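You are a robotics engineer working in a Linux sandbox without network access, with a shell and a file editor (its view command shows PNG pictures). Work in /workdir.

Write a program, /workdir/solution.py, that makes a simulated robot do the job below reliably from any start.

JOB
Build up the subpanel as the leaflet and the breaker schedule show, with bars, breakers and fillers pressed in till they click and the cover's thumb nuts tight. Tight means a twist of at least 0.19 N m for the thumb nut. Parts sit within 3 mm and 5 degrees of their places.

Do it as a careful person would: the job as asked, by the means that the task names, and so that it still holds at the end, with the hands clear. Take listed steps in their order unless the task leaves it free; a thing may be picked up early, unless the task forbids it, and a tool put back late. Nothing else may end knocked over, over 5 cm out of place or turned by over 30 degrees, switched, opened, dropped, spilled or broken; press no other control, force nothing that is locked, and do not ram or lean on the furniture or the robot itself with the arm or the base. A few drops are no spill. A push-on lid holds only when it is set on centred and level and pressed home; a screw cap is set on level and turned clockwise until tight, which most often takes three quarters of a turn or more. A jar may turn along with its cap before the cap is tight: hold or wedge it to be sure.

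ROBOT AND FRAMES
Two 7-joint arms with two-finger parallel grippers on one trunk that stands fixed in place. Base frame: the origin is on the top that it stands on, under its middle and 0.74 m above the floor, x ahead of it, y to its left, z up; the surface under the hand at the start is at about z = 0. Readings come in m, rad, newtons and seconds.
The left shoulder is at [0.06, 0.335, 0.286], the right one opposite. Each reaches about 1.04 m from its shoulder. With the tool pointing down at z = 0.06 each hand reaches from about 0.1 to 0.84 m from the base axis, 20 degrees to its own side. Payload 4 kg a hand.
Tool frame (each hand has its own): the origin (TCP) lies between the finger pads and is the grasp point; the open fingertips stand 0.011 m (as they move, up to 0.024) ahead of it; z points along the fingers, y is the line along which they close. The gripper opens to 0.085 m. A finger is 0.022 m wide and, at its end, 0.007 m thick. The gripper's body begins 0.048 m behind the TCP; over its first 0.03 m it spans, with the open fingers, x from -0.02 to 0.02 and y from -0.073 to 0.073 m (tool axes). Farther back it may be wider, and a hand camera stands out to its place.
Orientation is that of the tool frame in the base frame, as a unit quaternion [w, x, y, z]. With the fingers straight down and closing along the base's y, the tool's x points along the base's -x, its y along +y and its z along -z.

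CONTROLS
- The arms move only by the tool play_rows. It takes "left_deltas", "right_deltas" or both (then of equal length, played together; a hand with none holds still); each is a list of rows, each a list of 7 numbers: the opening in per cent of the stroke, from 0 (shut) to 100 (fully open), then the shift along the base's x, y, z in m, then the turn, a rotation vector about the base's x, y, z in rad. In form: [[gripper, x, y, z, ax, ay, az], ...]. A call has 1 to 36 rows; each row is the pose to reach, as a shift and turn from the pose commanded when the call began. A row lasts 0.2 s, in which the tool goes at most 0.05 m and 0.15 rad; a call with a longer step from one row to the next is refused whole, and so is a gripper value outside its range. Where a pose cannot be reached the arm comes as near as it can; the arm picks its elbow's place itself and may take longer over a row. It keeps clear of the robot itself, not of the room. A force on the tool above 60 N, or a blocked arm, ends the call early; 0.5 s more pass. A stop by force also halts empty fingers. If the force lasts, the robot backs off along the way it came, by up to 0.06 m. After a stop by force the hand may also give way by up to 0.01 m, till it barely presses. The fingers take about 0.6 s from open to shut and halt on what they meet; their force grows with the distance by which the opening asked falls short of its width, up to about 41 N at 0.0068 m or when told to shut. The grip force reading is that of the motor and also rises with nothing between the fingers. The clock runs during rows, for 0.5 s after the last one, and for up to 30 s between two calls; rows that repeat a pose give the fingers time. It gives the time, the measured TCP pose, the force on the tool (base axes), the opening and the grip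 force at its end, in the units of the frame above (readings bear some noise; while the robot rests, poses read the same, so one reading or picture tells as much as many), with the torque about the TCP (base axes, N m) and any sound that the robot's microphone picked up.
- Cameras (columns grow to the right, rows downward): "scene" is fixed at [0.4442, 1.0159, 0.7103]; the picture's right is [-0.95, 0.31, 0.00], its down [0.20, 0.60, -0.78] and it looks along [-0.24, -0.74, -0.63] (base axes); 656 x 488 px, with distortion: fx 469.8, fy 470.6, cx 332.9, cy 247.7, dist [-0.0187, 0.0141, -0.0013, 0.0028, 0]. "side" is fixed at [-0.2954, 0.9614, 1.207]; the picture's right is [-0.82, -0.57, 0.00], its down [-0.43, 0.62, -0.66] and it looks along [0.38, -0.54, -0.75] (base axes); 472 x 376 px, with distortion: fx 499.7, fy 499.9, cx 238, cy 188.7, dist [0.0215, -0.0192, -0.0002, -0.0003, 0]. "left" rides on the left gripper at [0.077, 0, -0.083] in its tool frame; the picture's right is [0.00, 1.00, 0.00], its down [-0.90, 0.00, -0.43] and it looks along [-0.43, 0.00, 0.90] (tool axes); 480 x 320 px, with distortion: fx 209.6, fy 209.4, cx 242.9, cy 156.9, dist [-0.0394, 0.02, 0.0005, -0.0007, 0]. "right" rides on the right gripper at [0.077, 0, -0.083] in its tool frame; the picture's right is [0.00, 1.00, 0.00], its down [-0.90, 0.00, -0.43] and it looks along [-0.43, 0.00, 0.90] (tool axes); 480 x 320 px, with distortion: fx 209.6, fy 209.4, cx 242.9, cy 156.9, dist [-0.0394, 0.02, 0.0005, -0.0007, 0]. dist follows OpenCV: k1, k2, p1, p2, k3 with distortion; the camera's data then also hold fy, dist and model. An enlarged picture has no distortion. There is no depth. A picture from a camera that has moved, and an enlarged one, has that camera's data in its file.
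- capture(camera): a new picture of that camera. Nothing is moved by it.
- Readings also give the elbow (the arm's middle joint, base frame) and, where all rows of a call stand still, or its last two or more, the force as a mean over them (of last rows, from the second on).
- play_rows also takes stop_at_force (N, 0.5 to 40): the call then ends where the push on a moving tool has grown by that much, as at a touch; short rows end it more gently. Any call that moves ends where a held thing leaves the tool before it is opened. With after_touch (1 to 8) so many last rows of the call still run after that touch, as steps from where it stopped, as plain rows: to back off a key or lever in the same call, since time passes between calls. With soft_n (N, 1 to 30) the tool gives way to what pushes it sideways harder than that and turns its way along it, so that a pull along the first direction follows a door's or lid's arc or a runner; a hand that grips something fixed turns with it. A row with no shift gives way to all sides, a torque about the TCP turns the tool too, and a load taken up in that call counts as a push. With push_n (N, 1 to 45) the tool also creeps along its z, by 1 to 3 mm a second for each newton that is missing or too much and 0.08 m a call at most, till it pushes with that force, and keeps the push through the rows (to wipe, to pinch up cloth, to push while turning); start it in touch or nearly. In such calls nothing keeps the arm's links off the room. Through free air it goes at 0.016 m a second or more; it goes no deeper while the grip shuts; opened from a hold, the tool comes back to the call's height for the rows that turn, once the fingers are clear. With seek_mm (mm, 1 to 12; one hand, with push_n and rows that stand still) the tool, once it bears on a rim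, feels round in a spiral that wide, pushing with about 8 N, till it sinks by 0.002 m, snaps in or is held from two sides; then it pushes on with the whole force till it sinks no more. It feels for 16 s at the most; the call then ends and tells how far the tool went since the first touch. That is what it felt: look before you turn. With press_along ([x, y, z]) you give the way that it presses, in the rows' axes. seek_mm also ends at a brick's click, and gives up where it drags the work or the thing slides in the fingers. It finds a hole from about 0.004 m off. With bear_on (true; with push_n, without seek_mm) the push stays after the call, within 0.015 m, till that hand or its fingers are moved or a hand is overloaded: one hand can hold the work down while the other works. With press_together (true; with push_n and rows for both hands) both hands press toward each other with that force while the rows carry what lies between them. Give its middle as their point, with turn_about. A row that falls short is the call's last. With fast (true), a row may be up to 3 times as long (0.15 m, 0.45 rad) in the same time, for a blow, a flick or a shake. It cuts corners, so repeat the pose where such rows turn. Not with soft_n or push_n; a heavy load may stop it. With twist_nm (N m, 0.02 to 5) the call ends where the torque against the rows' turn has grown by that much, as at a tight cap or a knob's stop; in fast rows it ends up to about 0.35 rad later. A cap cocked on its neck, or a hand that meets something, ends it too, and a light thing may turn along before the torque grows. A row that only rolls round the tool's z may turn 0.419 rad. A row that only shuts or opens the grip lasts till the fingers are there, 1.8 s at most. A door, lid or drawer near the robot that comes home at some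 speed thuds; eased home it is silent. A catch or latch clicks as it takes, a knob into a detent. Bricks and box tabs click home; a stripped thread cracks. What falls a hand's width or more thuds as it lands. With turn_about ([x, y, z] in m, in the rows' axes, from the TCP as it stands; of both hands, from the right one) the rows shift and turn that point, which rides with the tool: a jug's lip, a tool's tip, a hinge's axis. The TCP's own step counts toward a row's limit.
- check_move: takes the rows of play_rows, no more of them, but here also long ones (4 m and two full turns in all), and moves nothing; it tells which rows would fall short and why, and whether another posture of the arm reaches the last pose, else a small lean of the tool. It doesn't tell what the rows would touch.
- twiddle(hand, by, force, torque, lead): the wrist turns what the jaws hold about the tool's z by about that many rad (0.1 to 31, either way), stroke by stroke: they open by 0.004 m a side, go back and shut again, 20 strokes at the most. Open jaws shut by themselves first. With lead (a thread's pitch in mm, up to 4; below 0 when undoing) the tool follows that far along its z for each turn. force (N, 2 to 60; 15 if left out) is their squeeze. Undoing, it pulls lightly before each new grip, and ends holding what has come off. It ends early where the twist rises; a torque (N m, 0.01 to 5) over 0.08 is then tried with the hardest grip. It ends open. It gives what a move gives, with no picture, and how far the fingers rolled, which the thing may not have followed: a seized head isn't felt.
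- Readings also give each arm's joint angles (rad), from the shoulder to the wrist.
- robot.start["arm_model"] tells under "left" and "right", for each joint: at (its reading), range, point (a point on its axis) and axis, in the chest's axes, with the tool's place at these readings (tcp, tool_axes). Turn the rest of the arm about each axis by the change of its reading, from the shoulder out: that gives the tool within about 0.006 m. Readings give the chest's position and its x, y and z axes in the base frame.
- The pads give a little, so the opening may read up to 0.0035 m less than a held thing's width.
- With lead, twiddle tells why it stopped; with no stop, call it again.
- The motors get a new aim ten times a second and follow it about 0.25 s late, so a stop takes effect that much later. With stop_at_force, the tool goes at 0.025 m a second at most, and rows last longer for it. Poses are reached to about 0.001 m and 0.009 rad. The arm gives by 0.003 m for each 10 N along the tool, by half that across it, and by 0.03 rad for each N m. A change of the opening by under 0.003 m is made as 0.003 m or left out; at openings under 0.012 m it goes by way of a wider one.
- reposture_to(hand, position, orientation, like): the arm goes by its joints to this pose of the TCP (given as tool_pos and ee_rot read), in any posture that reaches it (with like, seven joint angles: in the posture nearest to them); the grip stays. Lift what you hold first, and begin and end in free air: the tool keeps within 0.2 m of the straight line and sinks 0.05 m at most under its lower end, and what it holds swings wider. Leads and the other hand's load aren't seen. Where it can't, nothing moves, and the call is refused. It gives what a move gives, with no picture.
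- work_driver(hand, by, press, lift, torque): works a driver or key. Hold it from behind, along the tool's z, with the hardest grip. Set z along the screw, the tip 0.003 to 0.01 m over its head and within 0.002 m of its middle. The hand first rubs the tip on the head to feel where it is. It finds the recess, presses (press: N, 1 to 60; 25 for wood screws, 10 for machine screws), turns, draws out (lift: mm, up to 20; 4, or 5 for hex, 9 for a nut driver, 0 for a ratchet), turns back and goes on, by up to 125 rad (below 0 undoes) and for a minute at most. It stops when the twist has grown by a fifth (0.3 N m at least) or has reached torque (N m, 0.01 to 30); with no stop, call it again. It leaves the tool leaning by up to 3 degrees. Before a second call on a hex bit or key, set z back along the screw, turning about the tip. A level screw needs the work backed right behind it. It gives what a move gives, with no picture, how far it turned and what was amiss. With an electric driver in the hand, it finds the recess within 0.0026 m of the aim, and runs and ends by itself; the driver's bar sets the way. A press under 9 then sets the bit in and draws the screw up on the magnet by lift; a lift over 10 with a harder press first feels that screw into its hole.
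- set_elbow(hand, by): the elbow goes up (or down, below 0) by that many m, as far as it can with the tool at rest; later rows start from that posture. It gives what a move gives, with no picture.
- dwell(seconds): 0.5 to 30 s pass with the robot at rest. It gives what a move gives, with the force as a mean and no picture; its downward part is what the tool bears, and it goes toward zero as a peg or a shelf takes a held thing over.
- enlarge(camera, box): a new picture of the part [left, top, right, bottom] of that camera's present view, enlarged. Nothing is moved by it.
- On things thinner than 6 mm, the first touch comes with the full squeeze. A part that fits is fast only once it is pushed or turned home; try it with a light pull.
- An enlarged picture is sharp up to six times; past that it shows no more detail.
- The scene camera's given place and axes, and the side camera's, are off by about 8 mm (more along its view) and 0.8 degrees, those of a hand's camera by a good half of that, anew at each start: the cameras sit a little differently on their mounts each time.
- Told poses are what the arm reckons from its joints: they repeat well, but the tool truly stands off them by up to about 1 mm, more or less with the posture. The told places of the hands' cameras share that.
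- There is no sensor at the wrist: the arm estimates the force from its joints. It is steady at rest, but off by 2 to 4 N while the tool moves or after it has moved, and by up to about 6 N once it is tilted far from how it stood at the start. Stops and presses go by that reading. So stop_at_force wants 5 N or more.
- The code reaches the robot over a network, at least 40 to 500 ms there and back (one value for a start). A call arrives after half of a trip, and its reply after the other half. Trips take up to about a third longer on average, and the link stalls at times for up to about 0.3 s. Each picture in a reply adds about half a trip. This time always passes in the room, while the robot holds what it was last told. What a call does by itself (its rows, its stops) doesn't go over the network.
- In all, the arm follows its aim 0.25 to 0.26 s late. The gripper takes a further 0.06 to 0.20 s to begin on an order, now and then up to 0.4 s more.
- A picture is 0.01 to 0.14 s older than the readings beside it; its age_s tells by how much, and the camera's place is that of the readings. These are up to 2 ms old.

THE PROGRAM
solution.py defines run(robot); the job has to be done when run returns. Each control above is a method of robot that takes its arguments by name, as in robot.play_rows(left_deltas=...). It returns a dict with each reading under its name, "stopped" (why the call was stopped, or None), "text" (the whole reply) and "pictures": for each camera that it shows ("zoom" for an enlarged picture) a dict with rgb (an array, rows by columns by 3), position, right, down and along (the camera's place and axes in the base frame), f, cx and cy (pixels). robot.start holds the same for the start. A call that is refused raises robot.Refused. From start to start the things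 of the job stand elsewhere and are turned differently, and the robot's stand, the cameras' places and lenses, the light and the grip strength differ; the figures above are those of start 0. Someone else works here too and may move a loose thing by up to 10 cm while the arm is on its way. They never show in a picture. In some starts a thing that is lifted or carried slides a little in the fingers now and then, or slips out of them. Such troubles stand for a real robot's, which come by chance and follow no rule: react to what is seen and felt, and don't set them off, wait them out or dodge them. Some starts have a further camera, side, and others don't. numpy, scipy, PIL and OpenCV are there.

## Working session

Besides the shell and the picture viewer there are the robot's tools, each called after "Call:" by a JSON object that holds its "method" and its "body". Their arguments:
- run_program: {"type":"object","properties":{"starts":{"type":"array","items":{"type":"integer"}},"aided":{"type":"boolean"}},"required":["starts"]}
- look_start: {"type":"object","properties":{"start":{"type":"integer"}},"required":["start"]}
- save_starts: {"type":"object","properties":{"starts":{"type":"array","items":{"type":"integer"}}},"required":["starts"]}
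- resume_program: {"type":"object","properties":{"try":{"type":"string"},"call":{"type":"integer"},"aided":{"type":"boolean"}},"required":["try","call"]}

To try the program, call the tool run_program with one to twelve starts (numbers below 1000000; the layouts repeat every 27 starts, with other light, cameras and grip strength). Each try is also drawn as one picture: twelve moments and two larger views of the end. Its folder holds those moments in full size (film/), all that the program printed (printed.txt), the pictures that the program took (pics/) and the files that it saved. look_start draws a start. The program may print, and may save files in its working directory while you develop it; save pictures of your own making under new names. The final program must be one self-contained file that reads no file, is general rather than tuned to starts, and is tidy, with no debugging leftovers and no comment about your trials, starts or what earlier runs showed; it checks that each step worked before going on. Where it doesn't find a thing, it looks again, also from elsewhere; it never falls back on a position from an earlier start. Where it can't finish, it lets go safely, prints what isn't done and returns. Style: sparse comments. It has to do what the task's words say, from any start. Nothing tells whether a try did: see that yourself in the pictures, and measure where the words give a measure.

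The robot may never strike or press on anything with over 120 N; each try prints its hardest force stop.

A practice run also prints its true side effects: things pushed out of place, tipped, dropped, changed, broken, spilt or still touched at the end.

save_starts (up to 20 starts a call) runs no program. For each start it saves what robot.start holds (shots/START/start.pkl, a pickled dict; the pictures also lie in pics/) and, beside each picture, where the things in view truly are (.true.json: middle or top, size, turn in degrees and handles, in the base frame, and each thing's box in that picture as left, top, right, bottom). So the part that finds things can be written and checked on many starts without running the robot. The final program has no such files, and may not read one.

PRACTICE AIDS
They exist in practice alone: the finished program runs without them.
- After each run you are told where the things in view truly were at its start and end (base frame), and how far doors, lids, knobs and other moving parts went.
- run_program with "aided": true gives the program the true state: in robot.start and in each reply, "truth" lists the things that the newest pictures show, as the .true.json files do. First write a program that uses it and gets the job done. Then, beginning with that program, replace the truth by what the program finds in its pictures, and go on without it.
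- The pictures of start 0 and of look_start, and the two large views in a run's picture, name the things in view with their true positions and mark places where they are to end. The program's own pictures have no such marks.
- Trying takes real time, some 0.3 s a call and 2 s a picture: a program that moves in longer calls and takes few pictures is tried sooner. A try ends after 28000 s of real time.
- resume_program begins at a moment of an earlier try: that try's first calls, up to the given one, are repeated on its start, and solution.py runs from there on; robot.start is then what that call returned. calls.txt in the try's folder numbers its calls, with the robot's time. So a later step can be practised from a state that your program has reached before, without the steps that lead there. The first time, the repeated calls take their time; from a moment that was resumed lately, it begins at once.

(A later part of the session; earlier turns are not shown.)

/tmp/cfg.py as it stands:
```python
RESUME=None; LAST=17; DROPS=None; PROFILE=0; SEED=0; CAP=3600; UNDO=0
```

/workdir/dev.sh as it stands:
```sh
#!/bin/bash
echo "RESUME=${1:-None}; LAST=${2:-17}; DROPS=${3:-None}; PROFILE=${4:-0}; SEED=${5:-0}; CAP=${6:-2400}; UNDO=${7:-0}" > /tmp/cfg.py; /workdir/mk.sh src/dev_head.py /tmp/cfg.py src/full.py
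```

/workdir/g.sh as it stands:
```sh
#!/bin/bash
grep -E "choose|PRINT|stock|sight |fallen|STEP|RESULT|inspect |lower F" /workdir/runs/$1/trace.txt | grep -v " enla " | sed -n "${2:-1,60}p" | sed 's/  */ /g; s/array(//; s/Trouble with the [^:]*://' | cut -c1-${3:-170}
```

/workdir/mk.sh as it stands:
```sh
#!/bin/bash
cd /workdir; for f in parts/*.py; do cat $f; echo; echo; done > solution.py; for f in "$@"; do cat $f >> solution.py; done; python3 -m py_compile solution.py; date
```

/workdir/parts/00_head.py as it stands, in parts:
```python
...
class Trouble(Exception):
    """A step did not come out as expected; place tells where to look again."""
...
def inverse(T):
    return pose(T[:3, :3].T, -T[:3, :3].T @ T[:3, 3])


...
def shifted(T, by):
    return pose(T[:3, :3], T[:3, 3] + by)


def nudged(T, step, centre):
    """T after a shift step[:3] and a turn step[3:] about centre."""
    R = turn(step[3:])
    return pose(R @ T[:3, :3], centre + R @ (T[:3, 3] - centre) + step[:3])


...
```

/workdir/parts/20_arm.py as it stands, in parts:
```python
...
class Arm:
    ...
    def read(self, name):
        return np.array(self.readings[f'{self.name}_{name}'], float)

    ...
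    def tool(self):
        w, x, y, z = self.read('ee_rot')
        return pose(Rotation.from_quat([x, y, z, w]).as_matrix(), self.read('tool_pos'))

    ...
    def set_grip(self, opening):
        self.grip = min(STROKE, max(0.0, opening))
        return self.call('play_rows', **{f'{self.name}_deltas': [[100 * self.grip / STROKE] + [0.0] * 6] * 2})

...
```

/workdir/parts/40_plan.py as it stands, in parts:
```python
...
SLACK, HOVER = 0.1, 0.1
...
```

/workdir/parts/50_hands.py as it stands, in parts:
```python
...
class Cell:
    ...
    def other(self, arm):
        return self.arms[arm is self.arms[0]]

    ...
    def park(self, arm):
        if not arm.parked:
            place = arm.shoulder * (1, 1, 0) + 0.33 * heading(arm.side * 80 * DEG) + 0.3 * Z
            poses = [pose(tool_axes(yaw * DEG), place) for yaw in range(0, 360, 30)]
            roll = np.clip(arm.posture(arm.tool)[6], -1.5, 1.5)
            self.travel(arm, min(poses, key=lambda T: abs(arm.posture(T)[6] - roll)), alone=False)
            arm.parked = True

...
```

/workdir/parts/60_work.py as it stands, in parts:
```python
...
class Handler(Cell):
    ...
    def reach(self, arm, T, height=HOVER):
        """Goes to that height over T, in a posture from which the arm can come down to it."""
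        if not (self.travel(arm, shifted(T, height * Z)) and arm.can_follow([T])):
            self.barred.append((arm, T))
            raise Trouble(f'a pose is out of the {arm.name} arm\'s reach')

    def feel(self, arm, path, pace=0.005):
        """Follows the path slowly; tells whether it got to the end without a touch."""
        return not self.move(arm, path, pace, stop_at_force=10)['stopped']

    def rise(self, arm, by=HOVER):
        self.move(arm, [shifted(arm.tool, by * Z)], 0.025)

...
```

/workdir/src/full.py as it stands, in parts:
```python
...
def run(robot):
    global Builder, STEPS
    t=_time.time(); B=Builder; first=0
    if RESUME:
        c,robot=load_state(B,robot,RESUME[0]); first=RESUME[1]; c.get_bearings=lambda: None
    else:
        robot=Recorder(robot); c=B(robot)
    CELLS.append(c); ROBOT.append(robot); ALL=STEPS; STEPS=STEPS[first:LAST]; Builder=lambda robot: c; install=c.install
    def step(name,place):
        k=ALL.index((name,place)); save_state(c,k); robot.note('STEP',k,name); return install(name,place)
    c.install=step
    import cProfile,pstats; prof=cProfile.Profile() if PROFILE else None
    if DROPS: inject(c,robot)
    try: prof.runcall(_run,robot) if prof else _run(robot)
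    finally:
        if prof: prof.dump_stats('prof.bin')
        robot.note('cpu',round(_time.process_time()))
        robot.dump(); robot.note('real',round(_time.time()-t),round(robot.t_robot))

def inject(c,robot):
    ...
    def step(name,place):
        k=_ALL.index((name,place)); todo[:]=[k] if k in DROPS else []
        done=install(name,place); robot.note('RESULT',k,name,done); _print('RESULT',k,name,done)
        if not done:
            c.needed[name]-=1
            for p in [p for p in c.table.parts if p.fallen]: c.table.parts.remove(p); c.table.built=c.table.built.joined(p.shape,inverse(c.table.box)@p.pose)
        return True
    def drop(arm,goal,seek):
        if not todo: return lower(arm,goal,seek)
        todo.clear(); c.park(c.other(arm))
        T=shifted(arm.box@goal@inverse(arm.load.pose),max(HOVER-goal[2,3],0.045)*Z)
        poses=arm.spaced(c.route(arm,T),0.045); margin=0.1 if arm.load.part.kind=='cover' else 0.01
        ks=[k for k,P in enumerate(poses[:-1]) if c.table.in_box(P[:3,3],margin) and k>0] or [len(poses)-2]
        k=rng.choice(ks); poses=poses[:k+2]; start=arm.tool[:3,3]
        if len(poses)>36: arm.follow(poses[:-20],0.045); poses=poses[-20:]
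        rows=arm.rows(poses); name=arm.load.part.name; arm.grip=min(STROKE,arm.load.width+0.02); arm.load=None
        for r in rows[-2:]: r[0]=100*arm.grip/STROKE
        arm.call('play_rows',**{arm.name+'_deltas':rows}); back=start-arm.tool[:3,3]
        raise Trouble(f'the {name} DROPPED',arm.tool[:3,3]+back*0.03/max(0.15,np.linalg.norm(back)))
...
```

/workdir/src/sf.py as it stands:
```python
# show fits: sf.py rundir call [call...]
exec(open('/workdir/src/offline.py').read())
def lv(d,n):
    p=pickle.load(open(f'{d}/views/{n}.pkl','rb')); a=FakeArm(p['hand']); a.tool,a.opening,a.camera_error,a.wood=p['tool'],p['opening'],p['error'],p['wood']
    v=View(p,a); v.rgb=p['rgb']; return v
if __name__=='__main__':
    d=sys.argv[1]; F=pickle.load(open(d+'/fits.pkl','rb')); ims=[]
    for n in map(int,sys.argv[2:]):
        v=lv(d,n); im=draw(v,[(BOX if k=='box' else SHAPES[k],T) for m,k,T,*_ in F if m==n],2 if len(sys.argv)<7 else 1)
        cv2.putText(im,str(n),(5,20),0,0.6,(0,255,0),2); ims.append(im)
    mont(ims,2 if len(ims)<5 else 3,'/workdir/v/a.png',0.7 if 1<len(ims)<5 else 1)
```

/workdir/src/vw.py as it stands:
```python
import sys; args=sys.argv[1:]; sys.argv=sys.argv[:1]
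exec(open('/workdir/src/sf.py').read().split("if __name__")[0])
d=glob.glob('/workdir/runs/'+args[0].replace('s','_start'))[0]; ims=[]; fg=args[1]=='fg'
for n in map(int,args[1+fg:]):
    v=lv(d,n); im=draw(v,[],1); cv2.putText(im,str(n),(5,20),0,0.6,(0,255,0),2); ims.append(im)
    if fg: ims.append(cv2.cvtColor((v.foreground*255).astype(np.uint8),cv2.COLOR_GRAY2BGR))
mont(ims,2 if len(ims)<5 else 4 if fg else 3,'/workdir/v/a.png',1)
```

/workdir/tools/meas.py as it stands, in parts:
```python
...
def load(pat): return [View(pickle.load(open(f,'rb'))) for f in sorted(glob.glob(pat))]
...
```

Call:
{"method": "run_program", "body": {"starts": [129,111,126,115,121,122,132,133], "aided": true}}

```text
start 129: the program ran to its end; ended at 929 s after 349 calls; force stops 0; side effects: none; picture: runs/032_start129/film.png
truly, at the start (base frame, m): cable entry middle [0.16, -0.094, 0.017], turned -87.0 degrees; cable entry middle [0.144, -0.547, 0.017], turned -136.0 degrees; subpanel cover middle [0.353, -0.26, 0.016], turned -180.0 degrees; double breaker middle [0.262, -0.86, 0.025], turned -103.0 degrees; single breaker middle [0.437, -0.583, 0.012], turned -12.0 degrees; single breaker middle [0.48, -0.857, 0.012], turned 105.0 degrees; single breaker middle [0.039, -0.718, 0.012], turned -172.0 degrees; single breaker middle [0.231, -0.731, 0.012], turned -98.0 degrees; double breaker middle [0.29, -1.004, 0.025], turned -97.0 degrees; single breaker middle [0.436, -0.969, 0.012], turned -169.0 degrees; single breaker middle [0.415, -0.443, 0.012], turned -35.0 degrees; neutral bar middle [0.114, -0.182, 0.007], turned -24.0 degrees; ground bar middle [-0.007, -0.939, 0.007], turned 91.0 degrees; filler plate middle [0.104, -1.007, 0.012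], turned 40.0 degrees; thumb nut middle [0.08, -0.848, 0.008], turned -115.0 degrees; filler plate middle [0.359, -0.714, 0.012], turned -155.0 degrees
truly, at the end (base frame, m): cable entry middle [0.374, -0.48, 0.044], turned 90.0 degrees; cable entry middle [0.374, -0.58, 0.044], turned 90.0 degrees; subpanel cover middle [0.353, -0.26, 0.016], turned -180.0 degrees; double breaker middle [0.262, -0.86, 0.025], turned -103.0 degrees; single breaker middle [0.437, -0.583, 0.012], turned -12.0 degrees; single breaker middle [0.48, -0.857, 0.012], turned 105.0 degrees; single breaker middle [0.039, -0.718, 0.012], turned -172.0 degrees; single breaker middle [0.231, -0.731, 0.012], turned -98.0 degrees; double breaker middle [0.29, -1.004, 0.025], turned -97.0 degrees; single breaker middle [0.436, -0.969, 0.012], turned -169.0 degrees; single breaker middle [0.415, -0.443, 0.012], turned -35.0 degrees; neutral bar middle [0.27, -0.435, 0.014], turned 90.0 degrees; ground bar middle [-0.007, -0.939, 0.007], turned 91.0 degrees; filler plate middle [0.104, -1.007, 0.012], turned 40.0 degrees; thumb nut middle [0.08, -0.848, 0.008], turned -115.0 degrees; filler plate middle [0.359, -0.714, 0.012], turned -155.0 degrees
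Trouble with the neutral bar: the neutral bar slipped out of the fingers
Trouble with the neutral bar: there is no way to take the neutral bar
Trouble with the neutral bar: there is no way to take the neutral bar
Trouble with the neutral bar: there is no way to take the neutral bar
Trouble with the neutral bar: there is no way to take the neutral bar
Trouble with the neutral bar: there is no way to take the neutral bar
Not done: neutral bar, ground bar, 60 A breaker, 15 A breaker, 20 A breaker, 10 A breaker, 20 A breaker, 30 A breaker, 15 A breaker, 20 A breaker, cover, filler, filler, thumb nut, thumb nut

start 111: the program ran to its end; ended at 2104 s after 777 calls; force stops 0; side effects: none; picture: runs/032_start111/film.png
truly, at the start (base frame, m): cable entry middle [0.249, 0.039, 0.017], turned 7.0 degrees; cable entry middle [0.394, 0.007, 0.017], turned -35.0 degrees; subpanel cover middle [0.353, -0.16, 0.016], turned -180.0 degrees; double breaker middle [0.236, -0.775, 0.025], turned -171.0 degrees; single breaker middle [0.349, -0.787, 0.012], turned 5.0 degrees; single breaker middle [0.097, -0.668, 0.012], turned 136.0 degrees; single breaker middle [0.006, -0.848, 0.012], turned 171.0 degrees; single breaker middle [0.081, -0.472, 0.012], turned 87.0 degrees; double breaker middle [0.213, -0.662, 0.025], turned -54.0 degrees; single breaker middle [0.44, -0.548, 0.012], turned 122.0 degrees; single breaker middle [0.446, -0.325, 0.012], turned 5.0 degrees; neutral bar middle [0.039, -0.138, 0.007], turned 11.0 degrees; ground bar middle [0.353, -0.641, 0.007], turned 105.0 degrees; filler plate middle [0.452, -0.849, 0.012], turned 71.0 degrees; thumb nut middle [0.038, -0.769, 0.008], turned -37.0 degrees; filler plate middle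 [0.272, -0.867, 0.012], turned -118.0 degrees
truly, at the end (base frame, m): cable entry middle [0.373, -0.48, 0.044], turned -90.0 degrees; cable entry middle [0.374, -0.38, 0.044], turned 90.0 degrees; subpanel cover middle [0.27, -0.431, 0.077], turned -90.0 degrees; double breaker middle [0.309, -0.379, 0.051], turned -90.0 degrees; single breaker middle [0.231, -0.468, 0.051], turned -90.0 degrees; single breaker middle [0.231, -0.494, 0.051], turned -90.0 degrees; single breaker middle [0.309, -0.468, 0.051], turned -90.0 degrees; single breaker middle [0.309, -0.443, 0.051], turned -90.0 degrees; double breaker middle [0.231, -0.43, 0.051], turned -90.0 degrees; single breaker middle [0.309, -0.417, 0.051], turned -90.0 degrees; single breaker middle [0.231, -0.392, 0.051], turned 90.0 degrees; neutral bar middle [0.27, -0.332, 0.015], turned -90.0 degrees; ground bar middle [0.27, -0.528, 0.015], turned -90.0 degrees; filler plate middle [0.232, -0.367, 0.07], turned -90.0 degrees; thumb nut middle [0.27, -0.551, 0.071], turned 113.0 degrees; filler plate middle [0.309, -0.494, 0.07], turned 90.0 degrees
Trouble with the 60 A breaker: the 60 A breaker slipped out of the fingers
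The subpanel is built up.

start 126: the program ran to its end; ended at 1957 s after 829 calls; force stops 0; side effects: none; picture: runs/032_start126/film.png
truly, at the start (base frame, m): cable entry middle [0.122, -0.068, 0.017], turned 9.0 degrees; cable entry middle [0.173, -0.36, 0.017], turned 24.0 degrees; subpanel cover middle [0.368, -0.267, 0.016], turned 176.0 degrees; double breaker middle [0.494, -0.801, 0.036], turned -106.0 degrees; single breaker middle [0.116, -0.843, 0.012], turned 120.0 degrees; single breaker middle [0.172, -0.451, 0.012], turned 167.0 degrees; single breaker middle [0.348, -0.766, 0.012], turned -138.0 degrees; single breaker middle [0.126, -0.67, 0.012], turned -133.0 degrees; double breaker middle [0.445, -0.894, 0.025], turned -101.0 degrees; single breaker middle [0.391, -1.006, 0.012], turned 154.0 degrees; single breaker middle [0.475, -0.682, 0.012], turned -60.0 degrees; neutral bar middle [0.287, -0.088, 0.007], turned -17.0 degrees; ground bar middle [0.503, -0.553, 0.007], turned 25.0 degrees; filler plate middle [0.21, -0.963, 0.012], turned -122.0 degrees; thumb nut middle [0.577, -0.931, 0.008], turned -121.0 degrees; filler plate middle [0.254, -0.872, 0.012], turned -82.0 degrees
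truly, at the end (base frame, m): cable entry middle [0.423, -0.48, 0.044], turned -90.0 degrees; cable entry middle [0.424, -0.58, 0.044], turned -90.0 degrees; subpanel cover middle [0.32, -0.53, 0.077], turned -90.0 degrees; double breaker middle [0.359, -0.479, 0.051], turned 90.0 degrees; single breaker middle [0.359, -0.517, 0.051], turned -90.0 degrees; single breaker middle [0.281, -0.492, 0.051], turned -90.0 degrees; single breaker middle [0.359, -0.568, 0.051], turned -90.0 degrees; single breaker middle [0.359, -0.543, 0.051], turned -90.0 degrees; double breaker middle [0.281, -0.53, 0.051], turned -90.0 degrees; single breaker middle [0.281, -0.568, 0.051], turned -90.0 degrees; single breaker middle [0.281, -0.593, 0.051], turned -90.0 degrees; neutral bar middle [0.32, -0.432, 0.015], turned -90.0 degrees; ground bar middle [0.32, -0.628, 0.015], turned -90.0 degrees; filler plate middle [0.28, -0.467, 0.07], turned 90.0 degrees; thumb nut middle [0.32, -0.651, 0.071], turned 172.0 degrees; filler plate middle [0.359, -0.593, 0.07], turned 91.0 degrees
The subpanel is built up.

start 115: the program ran to its end; ended at 2594 s after 886 calls; force stops 0; side effects: none; picture: runs/032_start115/film.png
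truly, at the start (base frame, m): cable entry middle [0.233, 0.578, 0.017], turned -21.0 degrees; cable entry middle [0.206, 0.314, 0.017], turned -136.0 degrees; subpanel cover middle [0.402, 0.406, 0.016], turned 178.0 degrees; double breaker middle [0.331, -0.208, 0.025], turned 89.0 degrees; single breaker middle [0.113, -0.108, 0.012], turned 54.0 degrees; single breaker middle [0.463, -0.367, 0.012], turned 119.0 degrees; single breaker middle [0.32, -0.089, 0.012], turned -118.0 degrees; single breaker middle [0.477, 0.077, 0.012], turned -35.0 degrees; double breaker middle [0.442, -0.18, 0.025], turned -31.0 degrees; single breaker middle [0.327, -0.324, 0.012], turned -112.0 degrees; single breaker middle [0.483, -0.074, 0.012], turned 134.0 degrees; neutral bar middle [0.056, 0.199, 0.007], turned -103.0 degrees; ground bar middle [0.153, 0.152, 0.007], turned 19.0 degrees; filler plate middle [0.245, -0.206, 0.012], turned 126.0 degrees; thumb nut middle [0.086, -0.251, 0.008], turned 22.0 degrees; filler plate middle [0.55, -0.218, 0.012], turned -127.0 degrees
truly, at the end (base frame, m): cable entry middle [0.423, 0.07, 0.044], turned 90.0 degrees; cable entry middle [0.424, 0.17, 0.044], turned 89.0 degrees; subpanel cover middle [0.32, 0.121, 0.077], turned -90.0 degrees; double breaker middle [0.359, 0.171, 0.051], turned -90.0 degrees; single breaker middle [0.359, 0.133, 0.051], turned 90.0 degrees; single breaker middle [0.281, 0.158, 0.051], turned -90.0 degrees; single breaker middle [0.359, 0.082, 0.051], turned -90.0 degrees; single breaker middle [0.281, 0.057, 0.051], turned 90.0 degrees; double breaker middle [0.281, 0.12, 0.051], turned -90.0 degrees; single breaker middle [0.281, 0.082, 0.051], turned -90.0 degrees; single breaker middle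 [0.359, 0.107, 0.051], turned 90.0 degrees; neutral bar middle [0.32, 0.218, 0.016], turned -90.0 degrees; ground bar middle [0.32, 0.022, 0.015], turned -90.0 degrees; filler plate middle [0.359, 0.057, 0.07], turned -90.0 degrees; thumb nut middle [0.32, 0.241, 0.071], turned -10.0 degrees; filler plate middle [0.281, 0.185, 0.07], turned 90.0 degrees
Trouble with the ground bar: the ground bar slipped out of the fingers
Trouble with the 15 A breaker: the 15 A breaker slipped out of the fingers
Trouble with the 20 A breaker: the 20 A breaker slipped out of the fingers
Trouble with the 20 A breaker: the 20 A breaker slipped out of the fingers
Trouble with the 20 A breaker: the 20 A breaker slipped out of the fingers
The subpanel is built up.

start 121: the program ran to its end; ended at 1684 s after 700 calls; force stops 0; side effects: none; picture: runs/032_start121/film.png
truly, at the start (base frame, m): cable entry middle [0.387, 0.309, 0.017], turned 39.0 degrees; cable entry middle [0.475, 0.215, 0.017], turned -169.0 degrees; subpanel cover middle [0.391, 0.468, 0.016], turned 172.0 degrees; double breaker middle [0.463, -0.073, 0.025], turned 112.0 degrees; single breaker middle [0.372, -0.292, 0.012], turned 88.0 degrees; single breaker middle [0.179, -0.169, 0.012], turned -155.0 degrees; single breaker middle [0.26, -0.127, 0.012], turned -174.0 degrees; single breaker middle [0.367, -0.187, 0.012], turned 2.0 degrees; double breaker middle [0.457, -0.378, 0.025], turned 72.0 degrees; single breaker middle [0.58, -0.245, 0.012], turned 33.0 degrees; single breaker middle [0.351, -0.052, 0.012], turned -169.0 degrees; neutral bar middle [0.192, 0.293, 0.007], turned 150.0 degrees; ground bar middle [0.116, 0.073, 0.007], turned 166.0 degrees; filler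 plate middle [0.281, -0.29, 0.012], turned 71.0 degrees; thumb nut middle [0.449, -0.257, 0.008], turned 133.0 degrees; filler plate middle [0.19, -0.341, 0.012], turned 146.0 degrees
truly, at the end (base frame, m): cable entry middle [0.423, 0.07, 0.044], turned -90.0 degrees; cable entry middle [0.423, 0.17, 0.044], turned 90.0 degrees; subpanel cover middle [0.32, 0.12, 0.077], turned -90.0 degrees; double breaker middle [0.359, 0.171, 0.051], turned -90.0 degrees; single breaker middle [0.359, 0.133, 0.051], turned -90.0 degrees; single breaker middle [0.281, 0.057, 0.051], turned 90.0 degrees; single breaker middle [0.359, 0.082, 0.051], turned -90.0 degrees; single breaker middle [0.359, 0.107, 0.051], turned -90.0 degrees; double breaker middle [0.281, 0.12, 0.051], turned -90.0 degrees; single breaker middle [0.281, 0.082, 0.051], turned -90.0 degrees; single breaker middle [0.281, 0.158, 0.051], turned -90.0 degrees; neutral bar middle [0.32, 0.218, 0.015], turned -90.0 degrees; ground bar middle [0.32, 0.022, 0.015], turned -90.0 degrees; filler plate middle [0.358, 0.057, 0.07], turned -89.0 degrees; thumb nut middle [0.32, -0.001, 0.071], turned -170.0 degrees; filler plate middle [0.281, 0.184, 0.07], turned -90.0 degrees
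The subpanel is built up.

start 122: the program ran to its end; ended at 1896 s after 759 calls; force stops 0; side effects: none; picture: runs/032_start122/film.png
truly, at the start (base frame, m): cable entry middle [0.402, 0.528, 0.017], turned -32.0 degrees; cable entry middle [0.261, 0.536, 0.017], turned -6.0 degrees; subpanel cover middle [0.384, 0.374, 0.016], turned -179.0 degrees; double breaker middle [0.519, -0.172, 0.025], turned 116.0 degrees; single breaker middle [0.119, 0.102, 0.012], turned 124.0 degrees; single breaker middle [0.509, -0.004, 0.012], turned -164.0 degrees; single breaker middle [0.296, -0.101, 0.012], turned 64.0 degrees; single breaker middle [0.246, -0.287, 0.012], turned 162.0 degrees; double breaker middle [0.35, -0.351, 0.025], turned -120.0 degrees; single breaker middle [0.379, -0.247, 0.012], turned -33.0 degrees; single breaker middle [0.475, 0.169, 0.012], turned 149.0 degrees; neutral bar middle [0.185, 0.452, 0.007], turned 28.0 degrees; ground bar middle [0.128, -0.179, 0.007], turned -159.0 degrees; filler plate middle [0.394, -0.064, 0.012], turned -154.0 degrees; thumb nut middle [0.197, -0.064, 0.008], turned -93.0 degrees; filler plate middle [0.484, -0.326, 0.012], turned -70.0 degrees
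truly, at the end (base frame, m): cable entry middle [0.423, 0.17, 0.044], turned 90.0 degrees; cable entry middle [0.423, 0.07, 0.044], turned 90.0 degrees; subpanel cover middle [0.319, 0.121, 0.077], turned 90.0 degrees; double breaker middle [0.359, 0.171, 0.051], turned -90.0 degrees; single breaker middle [0.359, 0.133, 0.051], turned -90.0 degrees; single breaker middle [0.281, 0.158, 0.051], turned -90.0 degrees; single breaker middle [0.359, 0.082, 0.051], turned -90.0 degrees; single breaker middle [0.281, 0.057, 0.051], turned -90.0 degrees; double breaker middle [0.281, 0.12, 0.051], turned -90.0 degrees; single breaker middle [0.281, 0.082, 0.051], turned -90.0 degrees; single breaker middle [0.359, 0.107, 0.051], turned -90.0 degrees; neutral bar middle [0.32, 0.218, 0.015], turned -90.0 degrees; ground bar middle [0.32, 0.022, 0.015], turned -90.0 degrees; filler plate middle [0.358, 0.057, 0.07], turned 90.0 degrees; thumb nut middle [0.32, 0.241, 0.071], turned 82.0 degrees; filler plate middle [0.281, 0.184, 0.07], turned 90.0 degrees
Trouble with the ground bar: the fingers missed the ground bar
The subpanel is built up.

start 132: the program ran to its end; ended at 2125 s after 903 calls; force stops 0; side effects: none; picture: runs/032_start132/film.png
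truly, at the start (base frame, m): cable entry middle [0.031, 0.498, 0.017], turned -88.0 degrees; cable entry middle [0.049, 0.218, 0.017], turned -18.0 degrees; subpanel cover middle [0.394, 0.376, 0.016], turned 177.0 degrees; double breaker middle [0.259, -0.211, 0.025], turned -82.0 degrees; single breaker middle [0.16, -0.053, 0.012], turned -9.0 degrees; single breaker middle [0.502, 0.049, 0.012], turned 121.0 degrees; single breaker middle [0.42, -0.326, 0.012], turned -4.0 degrees; single breaker middle [0.51, -0.071, 0.012], turned -125.0 degrees; double breaker middle [0.31, -0.103, 0.025], turned -67.0 degrees; single breaker middle [0.058, -0.217, 0.012], turned -125.0 degrees; single breaker middle [0.464, 0.163, 0.036], turned -5.0 degrees; neutral bar middle [0.319, 0.561, 0.007], turned -8.0 degrees; ground bar middle [0.516, -0.261, 0.007], turned -153.0 degrees; filler plate middle [0.39, -0.11, 0.012], turned 3.0 degrees; thumb nut middle [0.183, -0.304, 0.008], turned 1.0 degrees; filler plate middle [0.464, -0.154, 0.012], turned -83.0 degrees
truly, at the end (base frame, m): cable entry middle [0.424, 0.07, 0.044], turned 90.0 degrees; cable entry middle [0.424, 0.17, 0.044], turned -90.0 degrees; subpanel cover middle [0.319, 0.12, 0.077], turned -90.0 degrees; double breaker middle [0.359, 0.171, 0.051], turned -90.0 degrees; single breaker middle [0.281, 0.082, 0.051], turned -90.0 degrees; single breaker middle [0.281, 0.057, 0.051], turned -90.0 degrees; single breaker middle [0.359, 0.082, 0.051], turned 90.0 degrees; single breaker middle [0.281, 0.158, 0.051], turned -90.0 degrees; double breaker middle [0.281, 0.12, 0.051], turned -90.0 degrees; single breaker middle [0.359, 0.133, 0.051], turned -90.0 degrees; single breaker middle [0.359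, 0.107, 0.051], turned -90.0 degrees; neutral bar middle [0.32, 0.218, 0.015], turned 90.0 degrees; ground bar middle [0.32, 0.022, 0.015], turned -90.0 degrees; filler plate middle [0.359, 0.057, 0.07], turned -90.0 degrees; thumb nut middle [0.32, 0.241, 0.071], turned 76.0 degrees; filler plate middle [0.28, 0.183, 0.07], turned 90.0 degrees
Trouble with the neutral bar: the neutral bar slipped out of the fingers
Trouble with the ground bar: the ground bar slipped out of the fingers
Trouble with the 15 A breaker: something is in the way of the 15 A breaker
Trouble with the filler: the filler slipped out of the fingers
Trouble with the thumb nut: the thumb nut slipped out of the fingers
The subpanel is built up.

start 133: the program ran to its end; ended at 2125 s after 800 calls; force stops 0; side effects: none; picture: runs/032_start133/film.png
truly, at the start (base frame, m): cable entry middle [0.149, 0.324, 0.017], turned -70.0 degrees; cable entry middle [0.125, 0.409, 0.017], turned -173.0 degrees; subpanel cover middle [0.391, 0.416, 0.016], turned 179.0 degrees; double breaker middle [0.205, -0.038, 0.025], turned -84.0 degrees; single breaker middle [0.443, -0.27, 0.012], turned 33.0 degrees; single breaker middle [0.481, 0.189, 0.012], turned 150.0 degrees; single breaker middle [0.332, -0.049, 0.012], turned -88.0 degrees; single breaker middle [0.301, -0.189, 0.012], turned -178.0 degrees; double breaker middle [0.553, -0.32, 0.025], turned -63.0 degrees; single breaker middle [0.331, -0.35, 0.012], turned -107.0 degrees; single breaker middle [0.483, -0.075, 0.012], turned 41.0 degrees; neutral bar middle [0.06, 0.465, 0.007], turned 172.0 degrees; ground bar middle [0.131, 0.188, 0.007], turned 52.0 degrees; filler plate middle [0.382, -0.122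, 0.012], turned 124.0 degrees; thumb nut middle [0.296, -0.267, 0.008], turned -53.0 degrees; filler plate middle [0.241, -0.352, 0.012], turned 132.0 degrees
truly, at the end (base frame, m): cable entry middle [0.424, 0.07, 0.044], turned 90.0 degrees; cable entry middle [0.423, 0.17, 0.044], turned 90.0 degrees; subpanel cover middle [0.32, 0.121, 0.077], turned 90.0 degrees; double breaker middle [0.359, 0.171, 0.051], turned -90.0 degrees; single breaker middle [0.359, 0.133, 0.051], turned -90.0 degrees; single breaker middle [0.359, 0.107, 0.051], turned -90.0 degrees; single breaker middle [0.359, 0.082, 0.051], turned -90.0 degrees; single breaker middle [0.281, 0.056, 0.051], turned -91.0 degrees; double breaker middle [0.281, 0.12, 0.051], turned -90.0 degrees; single breaker middle [0.281, 0.082, 0.051], turned -90.0 degrees; single breaker middle [0.281, 0.158, 0.051], turned -89.0 degrees; neutral bar middle [0.32, 0.218, 0.015], turned -90.0 degrees; ground bar middle [0.32, 0.022, 0.015], turned -90.0 degrees; filler plate middle [0.359, 0.057, 0.07], turned -90.0 degrees; thumb nut middle [0.32, -0.001, 0.071], turned 66.0 degrees; filler plate middle [0.281, 0.184, 0.07], turned -90.0 degrees
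Trouble with the 15 A breaker: the fingers missed the 15 A breaker
The subpanel is built up.
```

```bash
cd /workdir; for r in runs/032*; do echo -n "$r "; tail -2 $r/trace.txt | tr '\n' ' '; echo; done; ./g.sh 032_start129 1,90 200 | tail -32; ls runs/032_start129
```

```text
runs/032_start111     cpu 189     real 1457 1007 
runs/032_start115     cpu 236     real 1747 1232 
runs/032_start121     cpu 157     real 1289 911 
runs/032_start122     cpu 160     real 1345 938 
runs/032_start126     cpu 202     real 1435 953 
runs/032_start129     cpu 317     real 1024 405 
runs/032_start132     cpu 210     real 1559 1068 
runs/032_start133     cpu 200     real 1522 1016 
 sight cable entry [ 0.4 1. -0.2 0.1 -0.1 0.6] score 1.77 true-est [1.6 0. 0.3] z0.017 tilt 0 yaw -90.0
 inspect True cable entry [ 0.6 0.4 -0.1 -0.1 -0. 0.1] support 0.89 | seat true-est [ 1.6 -0.2 0.7] z0.044 tilt 0 yaw 90.0
 STEP 2 neutral bar
 choose ('neutral bar', [ 0.11, -0.18, 0.01]), 'pass', 'left')
 sight neutral bar [ 2.1 -0. 0.1 0. -0. -0.2] score 1.45 true-est [-1.2 0.5 -0.1] z0.007 tilt 90 yaw -24.0
 PRINT  the neutral bar slipped out of the fingers
 stock missing {'neutral bar': 1} []
 stock missing {'neutral bar': 1} []
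 fallen neutral bar 19s [-95.34 0.15 14.74] up [-0.98 0.01 -0.18] support 0.70 true-est [ 1.2 -0.6 -0.3] z0.014 tilt 100 yaw 90.0
 choose there is no way to take the neutral bar
 PRINT  there is no way to take the neutral bar
 stock missing {'neutral bar': 1} []
 stock missing {'neutral bar': 1} []
 fallen neutral bar 22s [-95.18 0.25 14.59] up [ 0.98 -0.01 -0.18] support 0.66 true-est [ 1.1 -0.4 -0.2] z0.014 tilt 100 yaw 90.0
 choose there is no way to take the neutral bar
 PRINT  there is no way to take the neutral bar
 stock missing {'neutral bar': 1} []
 stock missing {'neutral bar': 1} []
 fallen neutral bar 16s [-95.17 -0.02 14.7 ] up [ 0.99 -0.01 -0.16] support 0.70 true-est [ 1.3 -0.4 -0.3] z0.014 tilt 100 yaw 90.0
 choose there is no way to take the neutral bar
 PRINT  there is no way to take the neutral bar
 stock missing {'neutral bar': 1} []
 stock missing {'neutral bar': 1} []
 fallen neutral bar 23s [-95.31 0.13 14.42] up [ 0.99 -0.02 -0.17] support 0.67 true-est [ 1.2 -0.5 0. ] z0.014 tilt 100 yaw 90.0
 choose there is no way to take the neutral bar
 PRINT  there is no way to take the neutral bar
 stock missing {'neutral bar': 1} []
 stock missing {'neutral bar': 1} []
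 fallen neutral bar 17s [-95.28 0.14 14.77] up [ 0.98 -0.01 -0.17] support 0.69 true-est [ 1.2 -0.5 -0.3] z0.014 tilt 100 yaw 90.0
 choose there is no way to take the neutral bar
 PRINT  there is no way to take the neutral bar
 PRINT Not done: neutral bar, ground bar, 60 A breaker, 15 A breaker, 20 A breaker, 10 A breaker, 20 A breaker, 30 A breaker, 15 A breaker, 20 A breaker, cover, filler, filler, thumb nut, thumb nut
calls.txt
fallen_261.pkl
fallen_282.pkl
fallen_303.pkl
fallen_327.pkl
fallen_348.pkl
film
film.png
fits.pkl
log.pkl
pics
printed.txt
solution.py
start.pkl
state_0.pkl
state_1.pkl
state_2.pkl
trace.txt
views
```

```bash
cd /workdir && cat src/fb.py | head -30; grep -B3 -A1 "fallen neutral bar 19s" runs/032_start129/trace.txt | cut -c1-150; grep -B12 "neutral bar slipped" runs/032_start129/trace.txt | cut -c1-170; OMP_NUM_THREADS=1 python3 src/vw.py 032s129 253 255 257 259 261 251
```

```text
# fallen benchmark: fb.py files...
exec(open('/workdir/src/offline.py').read())
import os
cv2.setNumThreads(1)
def lv(d,n):
    p=pickle.load(open(f'{d}/views/{n}.pkl','rb')); a=FakeArm(p['hand']); a.tool,a.opening,a.camera_error,a.wood=p['tool'],p['opening'],p['error'],p['wood']
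    v=View(p,a); v.rgb=p['rgb']; v.n=n; return v
def case(f):
    c=pickle.load(open(f,'rb')); d=os.path.dirname(f); tb=Table([]); tb.box=c['box']; tb.built=Shape.__new__(Shape); vars(tb.built).update(c['built']); upgrade(tb.built); tb.parts=[Part(*p) for p in c['parts']]
    V=[lv(d,n) for n in c['views']]; ref=lv(d,c['ref']) if c['ref'] else None
    inbox=ref is not None and np.abs(ref.tool-V[0].tool).max()<0.015
    tr=c['truth']; tr=tr['things'] if isinstance(tr,dict) else tr
    known=[p.centre for p in tb.parts]+[apply(tb.box,np.array(p)*MM+SHAPES[KINDS[n]].centre) for n,p in STEPS]
    tr=[t for t in tr or [] if KIND.get(t['name'])==KINDS[c['name']] and np.linalg.norm(np.array(known)-t['centre'],axis=1).min()>0.004]
    return c,tb,V,ref if inbox else None,min(tr,key=lambda t:np.linalg.norm(t['centre']-c['place']),default=None)
def rerun(f):
    c,tb,V,ref,t=case(f); masks=[tb.unexplained(v) for v in V]; place=c['place']; margin=0.1; m=None
    if ref:
        m=changed=changes(ref,V[0])*V[0].silhouette([(BOX,tb.box)],15); masks[0]=cv2.dilate(cv2.morphologyEx(changed, cv2.MORPH_CLOSE, disc(15)), disc(8))
        density = cv2.GaussianBlur(V[0].on_plane(changed, 0.04, 0), (0, 0), 12); margin=0.05
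        if density.max()>0: place = TABLE.point(*np.argwhere(density > 0.5 * density.max()).mean(0)) + 0.04 * Z
    t0=time.time(); p=find_fallen(c['name'],V,masks,tb,TABLE.paint([drum(margin+SHAPES[KINDS[c['name']]].radius,0,1,*place[:2])])*(1 if ref else 1-footprints([(BOX,tb.box)])))
    print(f.split('/')[-2][:3],f.split('_')[-1][:-4],c['name'],'%.0fs'%(time.time()-t0),'chg %.0f'%(m.sum() if ref else -1),*(['place err',((place-t['centre'])[:2]*1000).round()] if t else []),*((['err',((p.centre-t['centre'])*1000).round(1),'tilt %.0f/%d'%(np.degrees(np.arccos(p.pose[2,2])),t['tilt'])] if t else [(p.centre*1000).round()])+['sup %.2f'%p.score] if p else ['none']),flush=True)
    return c,V,p,m
if __name__=='__main__':
    ims=[]
    for f in sorted(sys.argv[1:],key=lambda f:int(f.split('_')[-1][:-4])):
        c,V,p,m=rerun(f); it=[(p.shape,p.pose)] if p else []
        im=draw(V[0],it,1)
        if m is not None: m=(m>0.5).astype(np.uint8); im[cv2.dilate(m,disc(1))>m]=(0,255,0)
259 553s repo r reposture<travel<search p[ 205.1 -498.8  240.4] F[ 0.  0. -0.] w85.1 
260 554s play r travel<search<search_on p[ 204.6 -498.7  209.4] F[ 1. -1. -1.] w85.1 
261 0s enla r close_up<search<search_on 
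    fallen neutral bar 19s [-95.34   0.15  14.74] up [-0.98  0.01 -0.18] support 0.70 true-est [ 1.2 -0.6 -0.3] z0.014 tilt 100 yaw 90.0
    choose there is no way to take the neutral bar
224 473s play r set_grip<close<hand_over p[281.6 -25.8 164.1] F[-1.  0. -0.] w8.0 
225 474s play l set_grip<let_go<hand_over p[324.9  23.4 158.1] F[-1.  2. -1.] w29.7 
226 476s play l hand_over<bring<install p[338.8  81.9 211.3] F[-2.  0.  0.] w29.7 
227 480s play l travel<park<hand_over p[117.8 654.5 299.5] F[-0.  2.  1.] w29.7 
228 486s play r travel<reach<lower p[ 291.  -432.3  140.8] F[1. 2. 0.] w8.0 
229 0s chec r can_follow<reach<lower 
230 0s enla r close_up<look_at_load<lower 
    load moved [-1.1  0.7 -0.5  0.   0.4 -0.2] True true-est [0.2 0.2 0.1] z0.112 tilt 1 yaw -90.0
231 0s enla r look_at_box<lower<seat 
    box moved [ 0.3  0.  -0.1  0.   0.  -0. ] support 0.75
232 489s play r lower<seat<bring p[ 294.7 -431.5  140.7] F[-0.  1. -0.] w8.0 
233 492s play r feel<lower<seat p[ 293.6 -431.2   67.3] F[0. 2. 0.] w0.0 {'stopped': 'stopped in row 16 (right hand): the held thing left the tool; the commanded pose is 
    lower the neutral bar slipped out of the fingers gap 24.1
    PRINT Trouble with the neutral bar: the neutral bar slipped out of the fingersTraceback (most recent call last):
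  File "/workdir/src/vw.py", line 5, in <module>
    v=lv(d,n); im=draw(v,[],1); cv2.putText(im,str(n),(5,20),0,0.6,(0,255,0),2); ims.append(im)
  File "<string>", line 4, in lv
FileNotFoundError: [Errno 2] No such file or directory: '/workdir/runs/032_start129/views/253.pkl'
```

View /workdir/v/a.png

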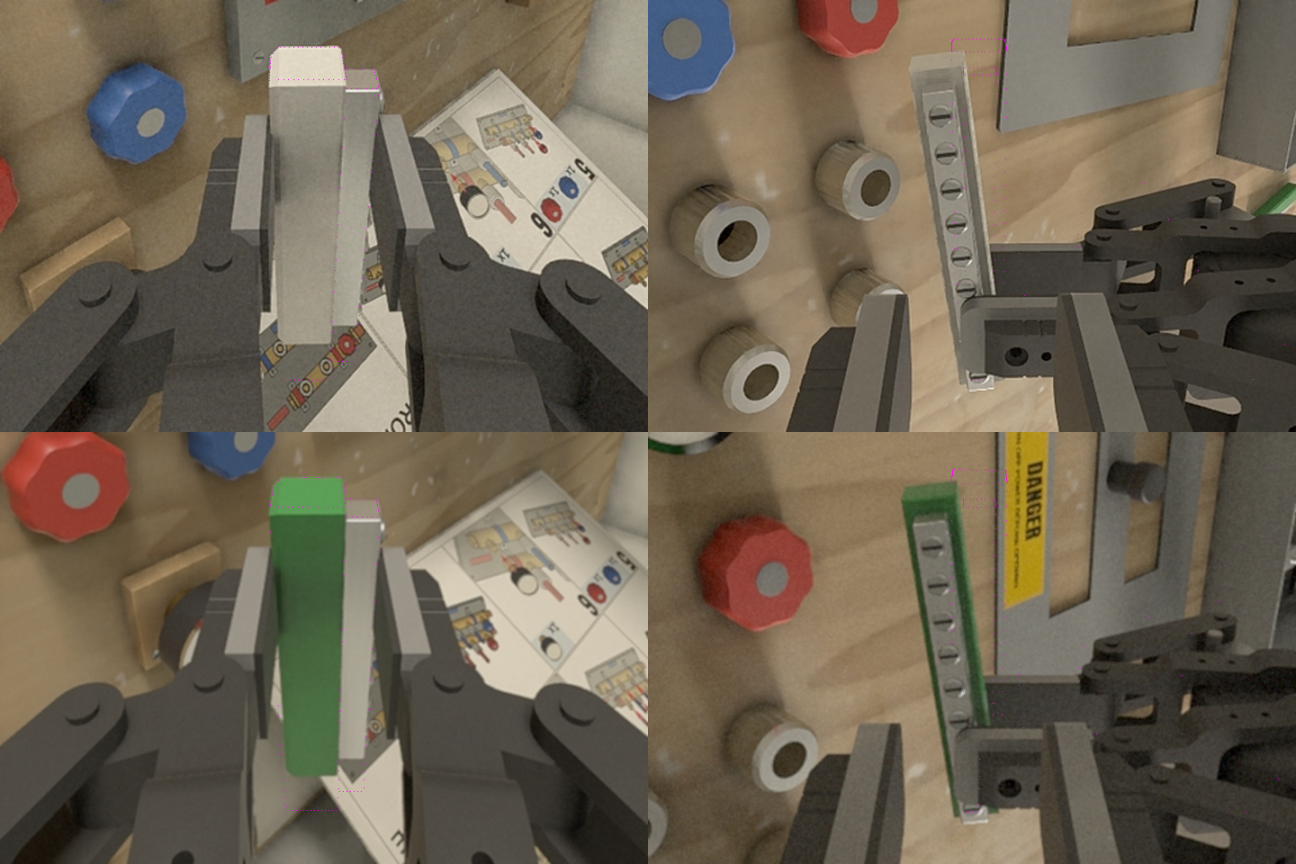

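```bash
cd /workdir && V=$(grep "enla.*close_up<search" runs/032_start129/trace.txt | head -4 | cut -d' ' -f1); OMP_NUM_THREADS=1 python3 src/vw.py 032s129 $V; cat src/t4.py | head -40; ls src
```

```text
# offline planner test on state_0.pkl files or survey dirs
exec(open('/workdir/src/offline.py').read())
import os,gzip
class C: pass
def cell_of(d,k=0):
    c=C(); c.barred=[]
    if os.path.exists(d+f'/state_{k}.pkl'):
        st=pickle.load(gzip.open(d+f'/state_{k}.pkl')); c.arms=[]
        for x in st['arms']:
            a=Arm.__new__(Arm); vars(a).update(x); a.readings=st['readings']; a.load=None; c.arms.append(a)
        c.table=Table.__new__(Table); vars(c.table).update(st['table']); c.table.clutter=c.table.clutter.astype(np.float32); c.table.parts=[Part(*p) for p in st['parts']]; c.table.built=Shape.__new__(Shape); vars(c.table.built).update(st['built']); upgrade(c.table.built); c.needed=st['rest']['needed']
    else:
        V,fa,st=load_run(d); c.arms=[Arm(Fake(st),n,st) for n in('left','right')]
        tb=c.table=Table(c.arms); tb.box=fa['right'].box; tb.parts=[Part(*a) for a in pickle.load(open(d+'/parts.pkl','rb'))]
        tb.map_clutter(V)
    if not hasattr(c.table,'area') or c.table.area.all(): c.table.mark_out()
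    c.table.posts=[(p[0],p[-1]) for p in c.table.posts]; c.table.phantoms=getattr(c.table,'phantoms',[]); c.__class__=Builder
    return c
def dry(c,stop=None):
    tb=c.table; out=[]
    for k,(name,p) in enumerate(STEPS):
        if k==stop: break
        seat=pose(p=np.array(p)*MM); txt=name[:2]+':'
        for _ in range(9):
            try: part,P,act,mv=c.choose(name,seat)
            except Trouble as e: txt+='FAIL'; part=next((q for q in tb.parts if q.name==name),None); break
            txt+=('*' if part.name!=name else '')+mv.arm.name[0].upper()+('~' if mv.grasp.play>PLAY else '')+('' if part.kind not in BREAKERS or act=='seat' or mv.grasp.width==0.076 else str(round(mv.grasp.width*1000)))+{'seat':'s','pass':'p','set down':'d','drag':'g'}[act]
            if act=='pass':
                e,T,g=P.meeting(mv.arm,mv.grasp); act,mv=P.after_pass(c.other(mv.arm),g); txt+=act[2].replace('t','d').replace('a','s')
            if act=='seat':
                lean=round(np.degrees(np.arccos(-mv.grasp.tool[2,2]))); txt+=str(lean or ''); break
            part.pose=mv.goal
        else: txt+='LOOP'
        if part in tb.parts: tb.parts.remove(part)
        tb.built=tb.built.joined(SHAPES[KINDS[name]],seat); out.append(txt)
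    return out
if __name__=='__main__':
    for d in sys.argv[1:]:
        c=cell_of(d); t=time.time(); out=dry(c)
        print(d.split('start')[-1],(c.table.box[:2,3]*100).round(),'%ds'%(time.time()-t),*out)
dev_head.py
e1.py
e2.py
e3.py
e4.py
e5.py
e6.py
e7.py
exp_lib.py
exp_post.py
fb.py
full.py
gaps.py
hm.py
kin0.py
loads.py
offline.py
old_60_work.txt
prof.py
sf.py
slips.py
sub.py
surv.py
sv.py
t1.py
t10.py
t11.py
t12.py
t13.py
t14.py
t15.py
t16.py
t17.py
t18.py
t19.py
t2.py
t20.py
t21.py
t22.py
t23.py
t24.py
t25.py
t26.py
t27.py
t28.py
t3.py
t4.py
t5.py
t6.py
t7.py
t8.py
t9.py
topmap.py
tw.py
vw.py
```

View /workdir/v/a.png

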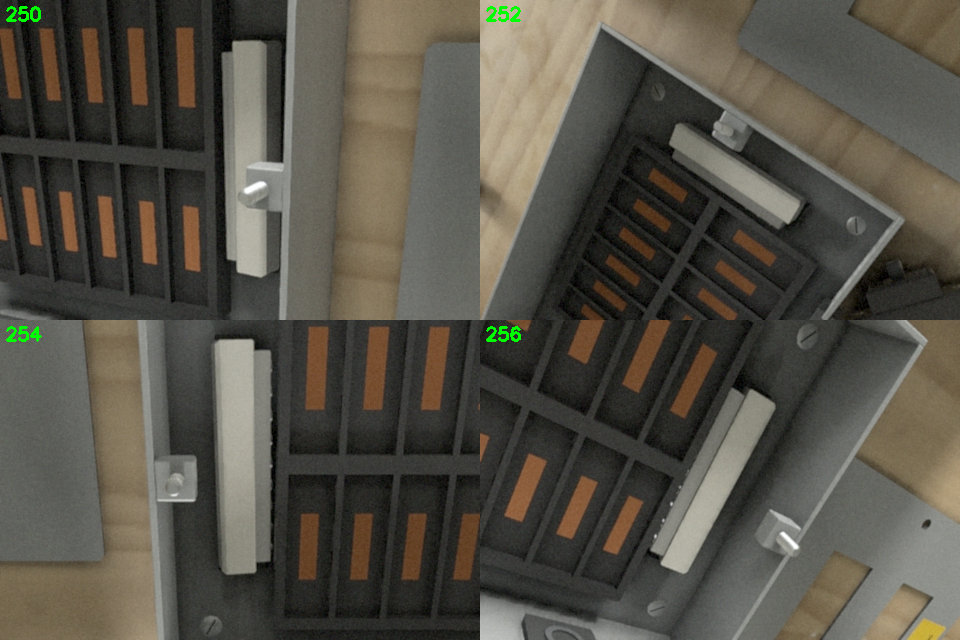

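```bash
cd /workdir && cat > /tmp/e.py <<'E'
s=open('/workdir/src/full.py').read()
s=s.replace("todo[:]=[k] if k in DROPS else []","todo[:]=[k]*list(DROPS).count(k)")
s=s.replace("        todo.clear(); c.park(c.other(arm))\n","""        todo.pop(); c.park(c.other(arm))
        if SEED>=100:
            T=shifted(arm.box@goal@inverse(arm.load.pose),max(HOVER-goal[2,3],0.045)*Z); c.reach(arm,T,0); name=arm.load.part.name
            top=max(HOVER-goal[2,3],0.045); h=rng.uniform(0.3,1)*top; s=h/0.05
            P=nudged(shifted(T,(h-top)*Z),np.r_[rng.normal(size=2)*0.002*s,0,rng.normal(size=2)*0.05*s,rng.normal()*0.02*s],T[:3,3]+(h-top-0.02)*Z)
            c.feel(arm,[P]); w=arm.load.width; arm.load=None; arm.set_grip(w+0.006); place=arm.tool[:3,3]; c.rise(arm,0.05)
            raise Trouble(f'the {name} DROPPED {len(todo)}',place)
""")
s=s.replace("t=_time.time(); B=Builder; first=0","t=_time.time(); B=Builder; first=globals().get('FIRST',0)")
open('/workdir/src/full.py','w').write(s)
s=open('/workdir/dev.sh').read().replace('UNDO=${7:-0}"','UNDO=${7:-0}; FIRST=${8:-0}"'); open('/workdir/dev.sh','w').write(s)
E
python3 /tmp/e.py; ./dev.sh None 4 "[2,2,2,3,3,3]" 0 100 1150 0 2
```

```text
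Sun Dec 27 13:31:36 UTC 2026
```

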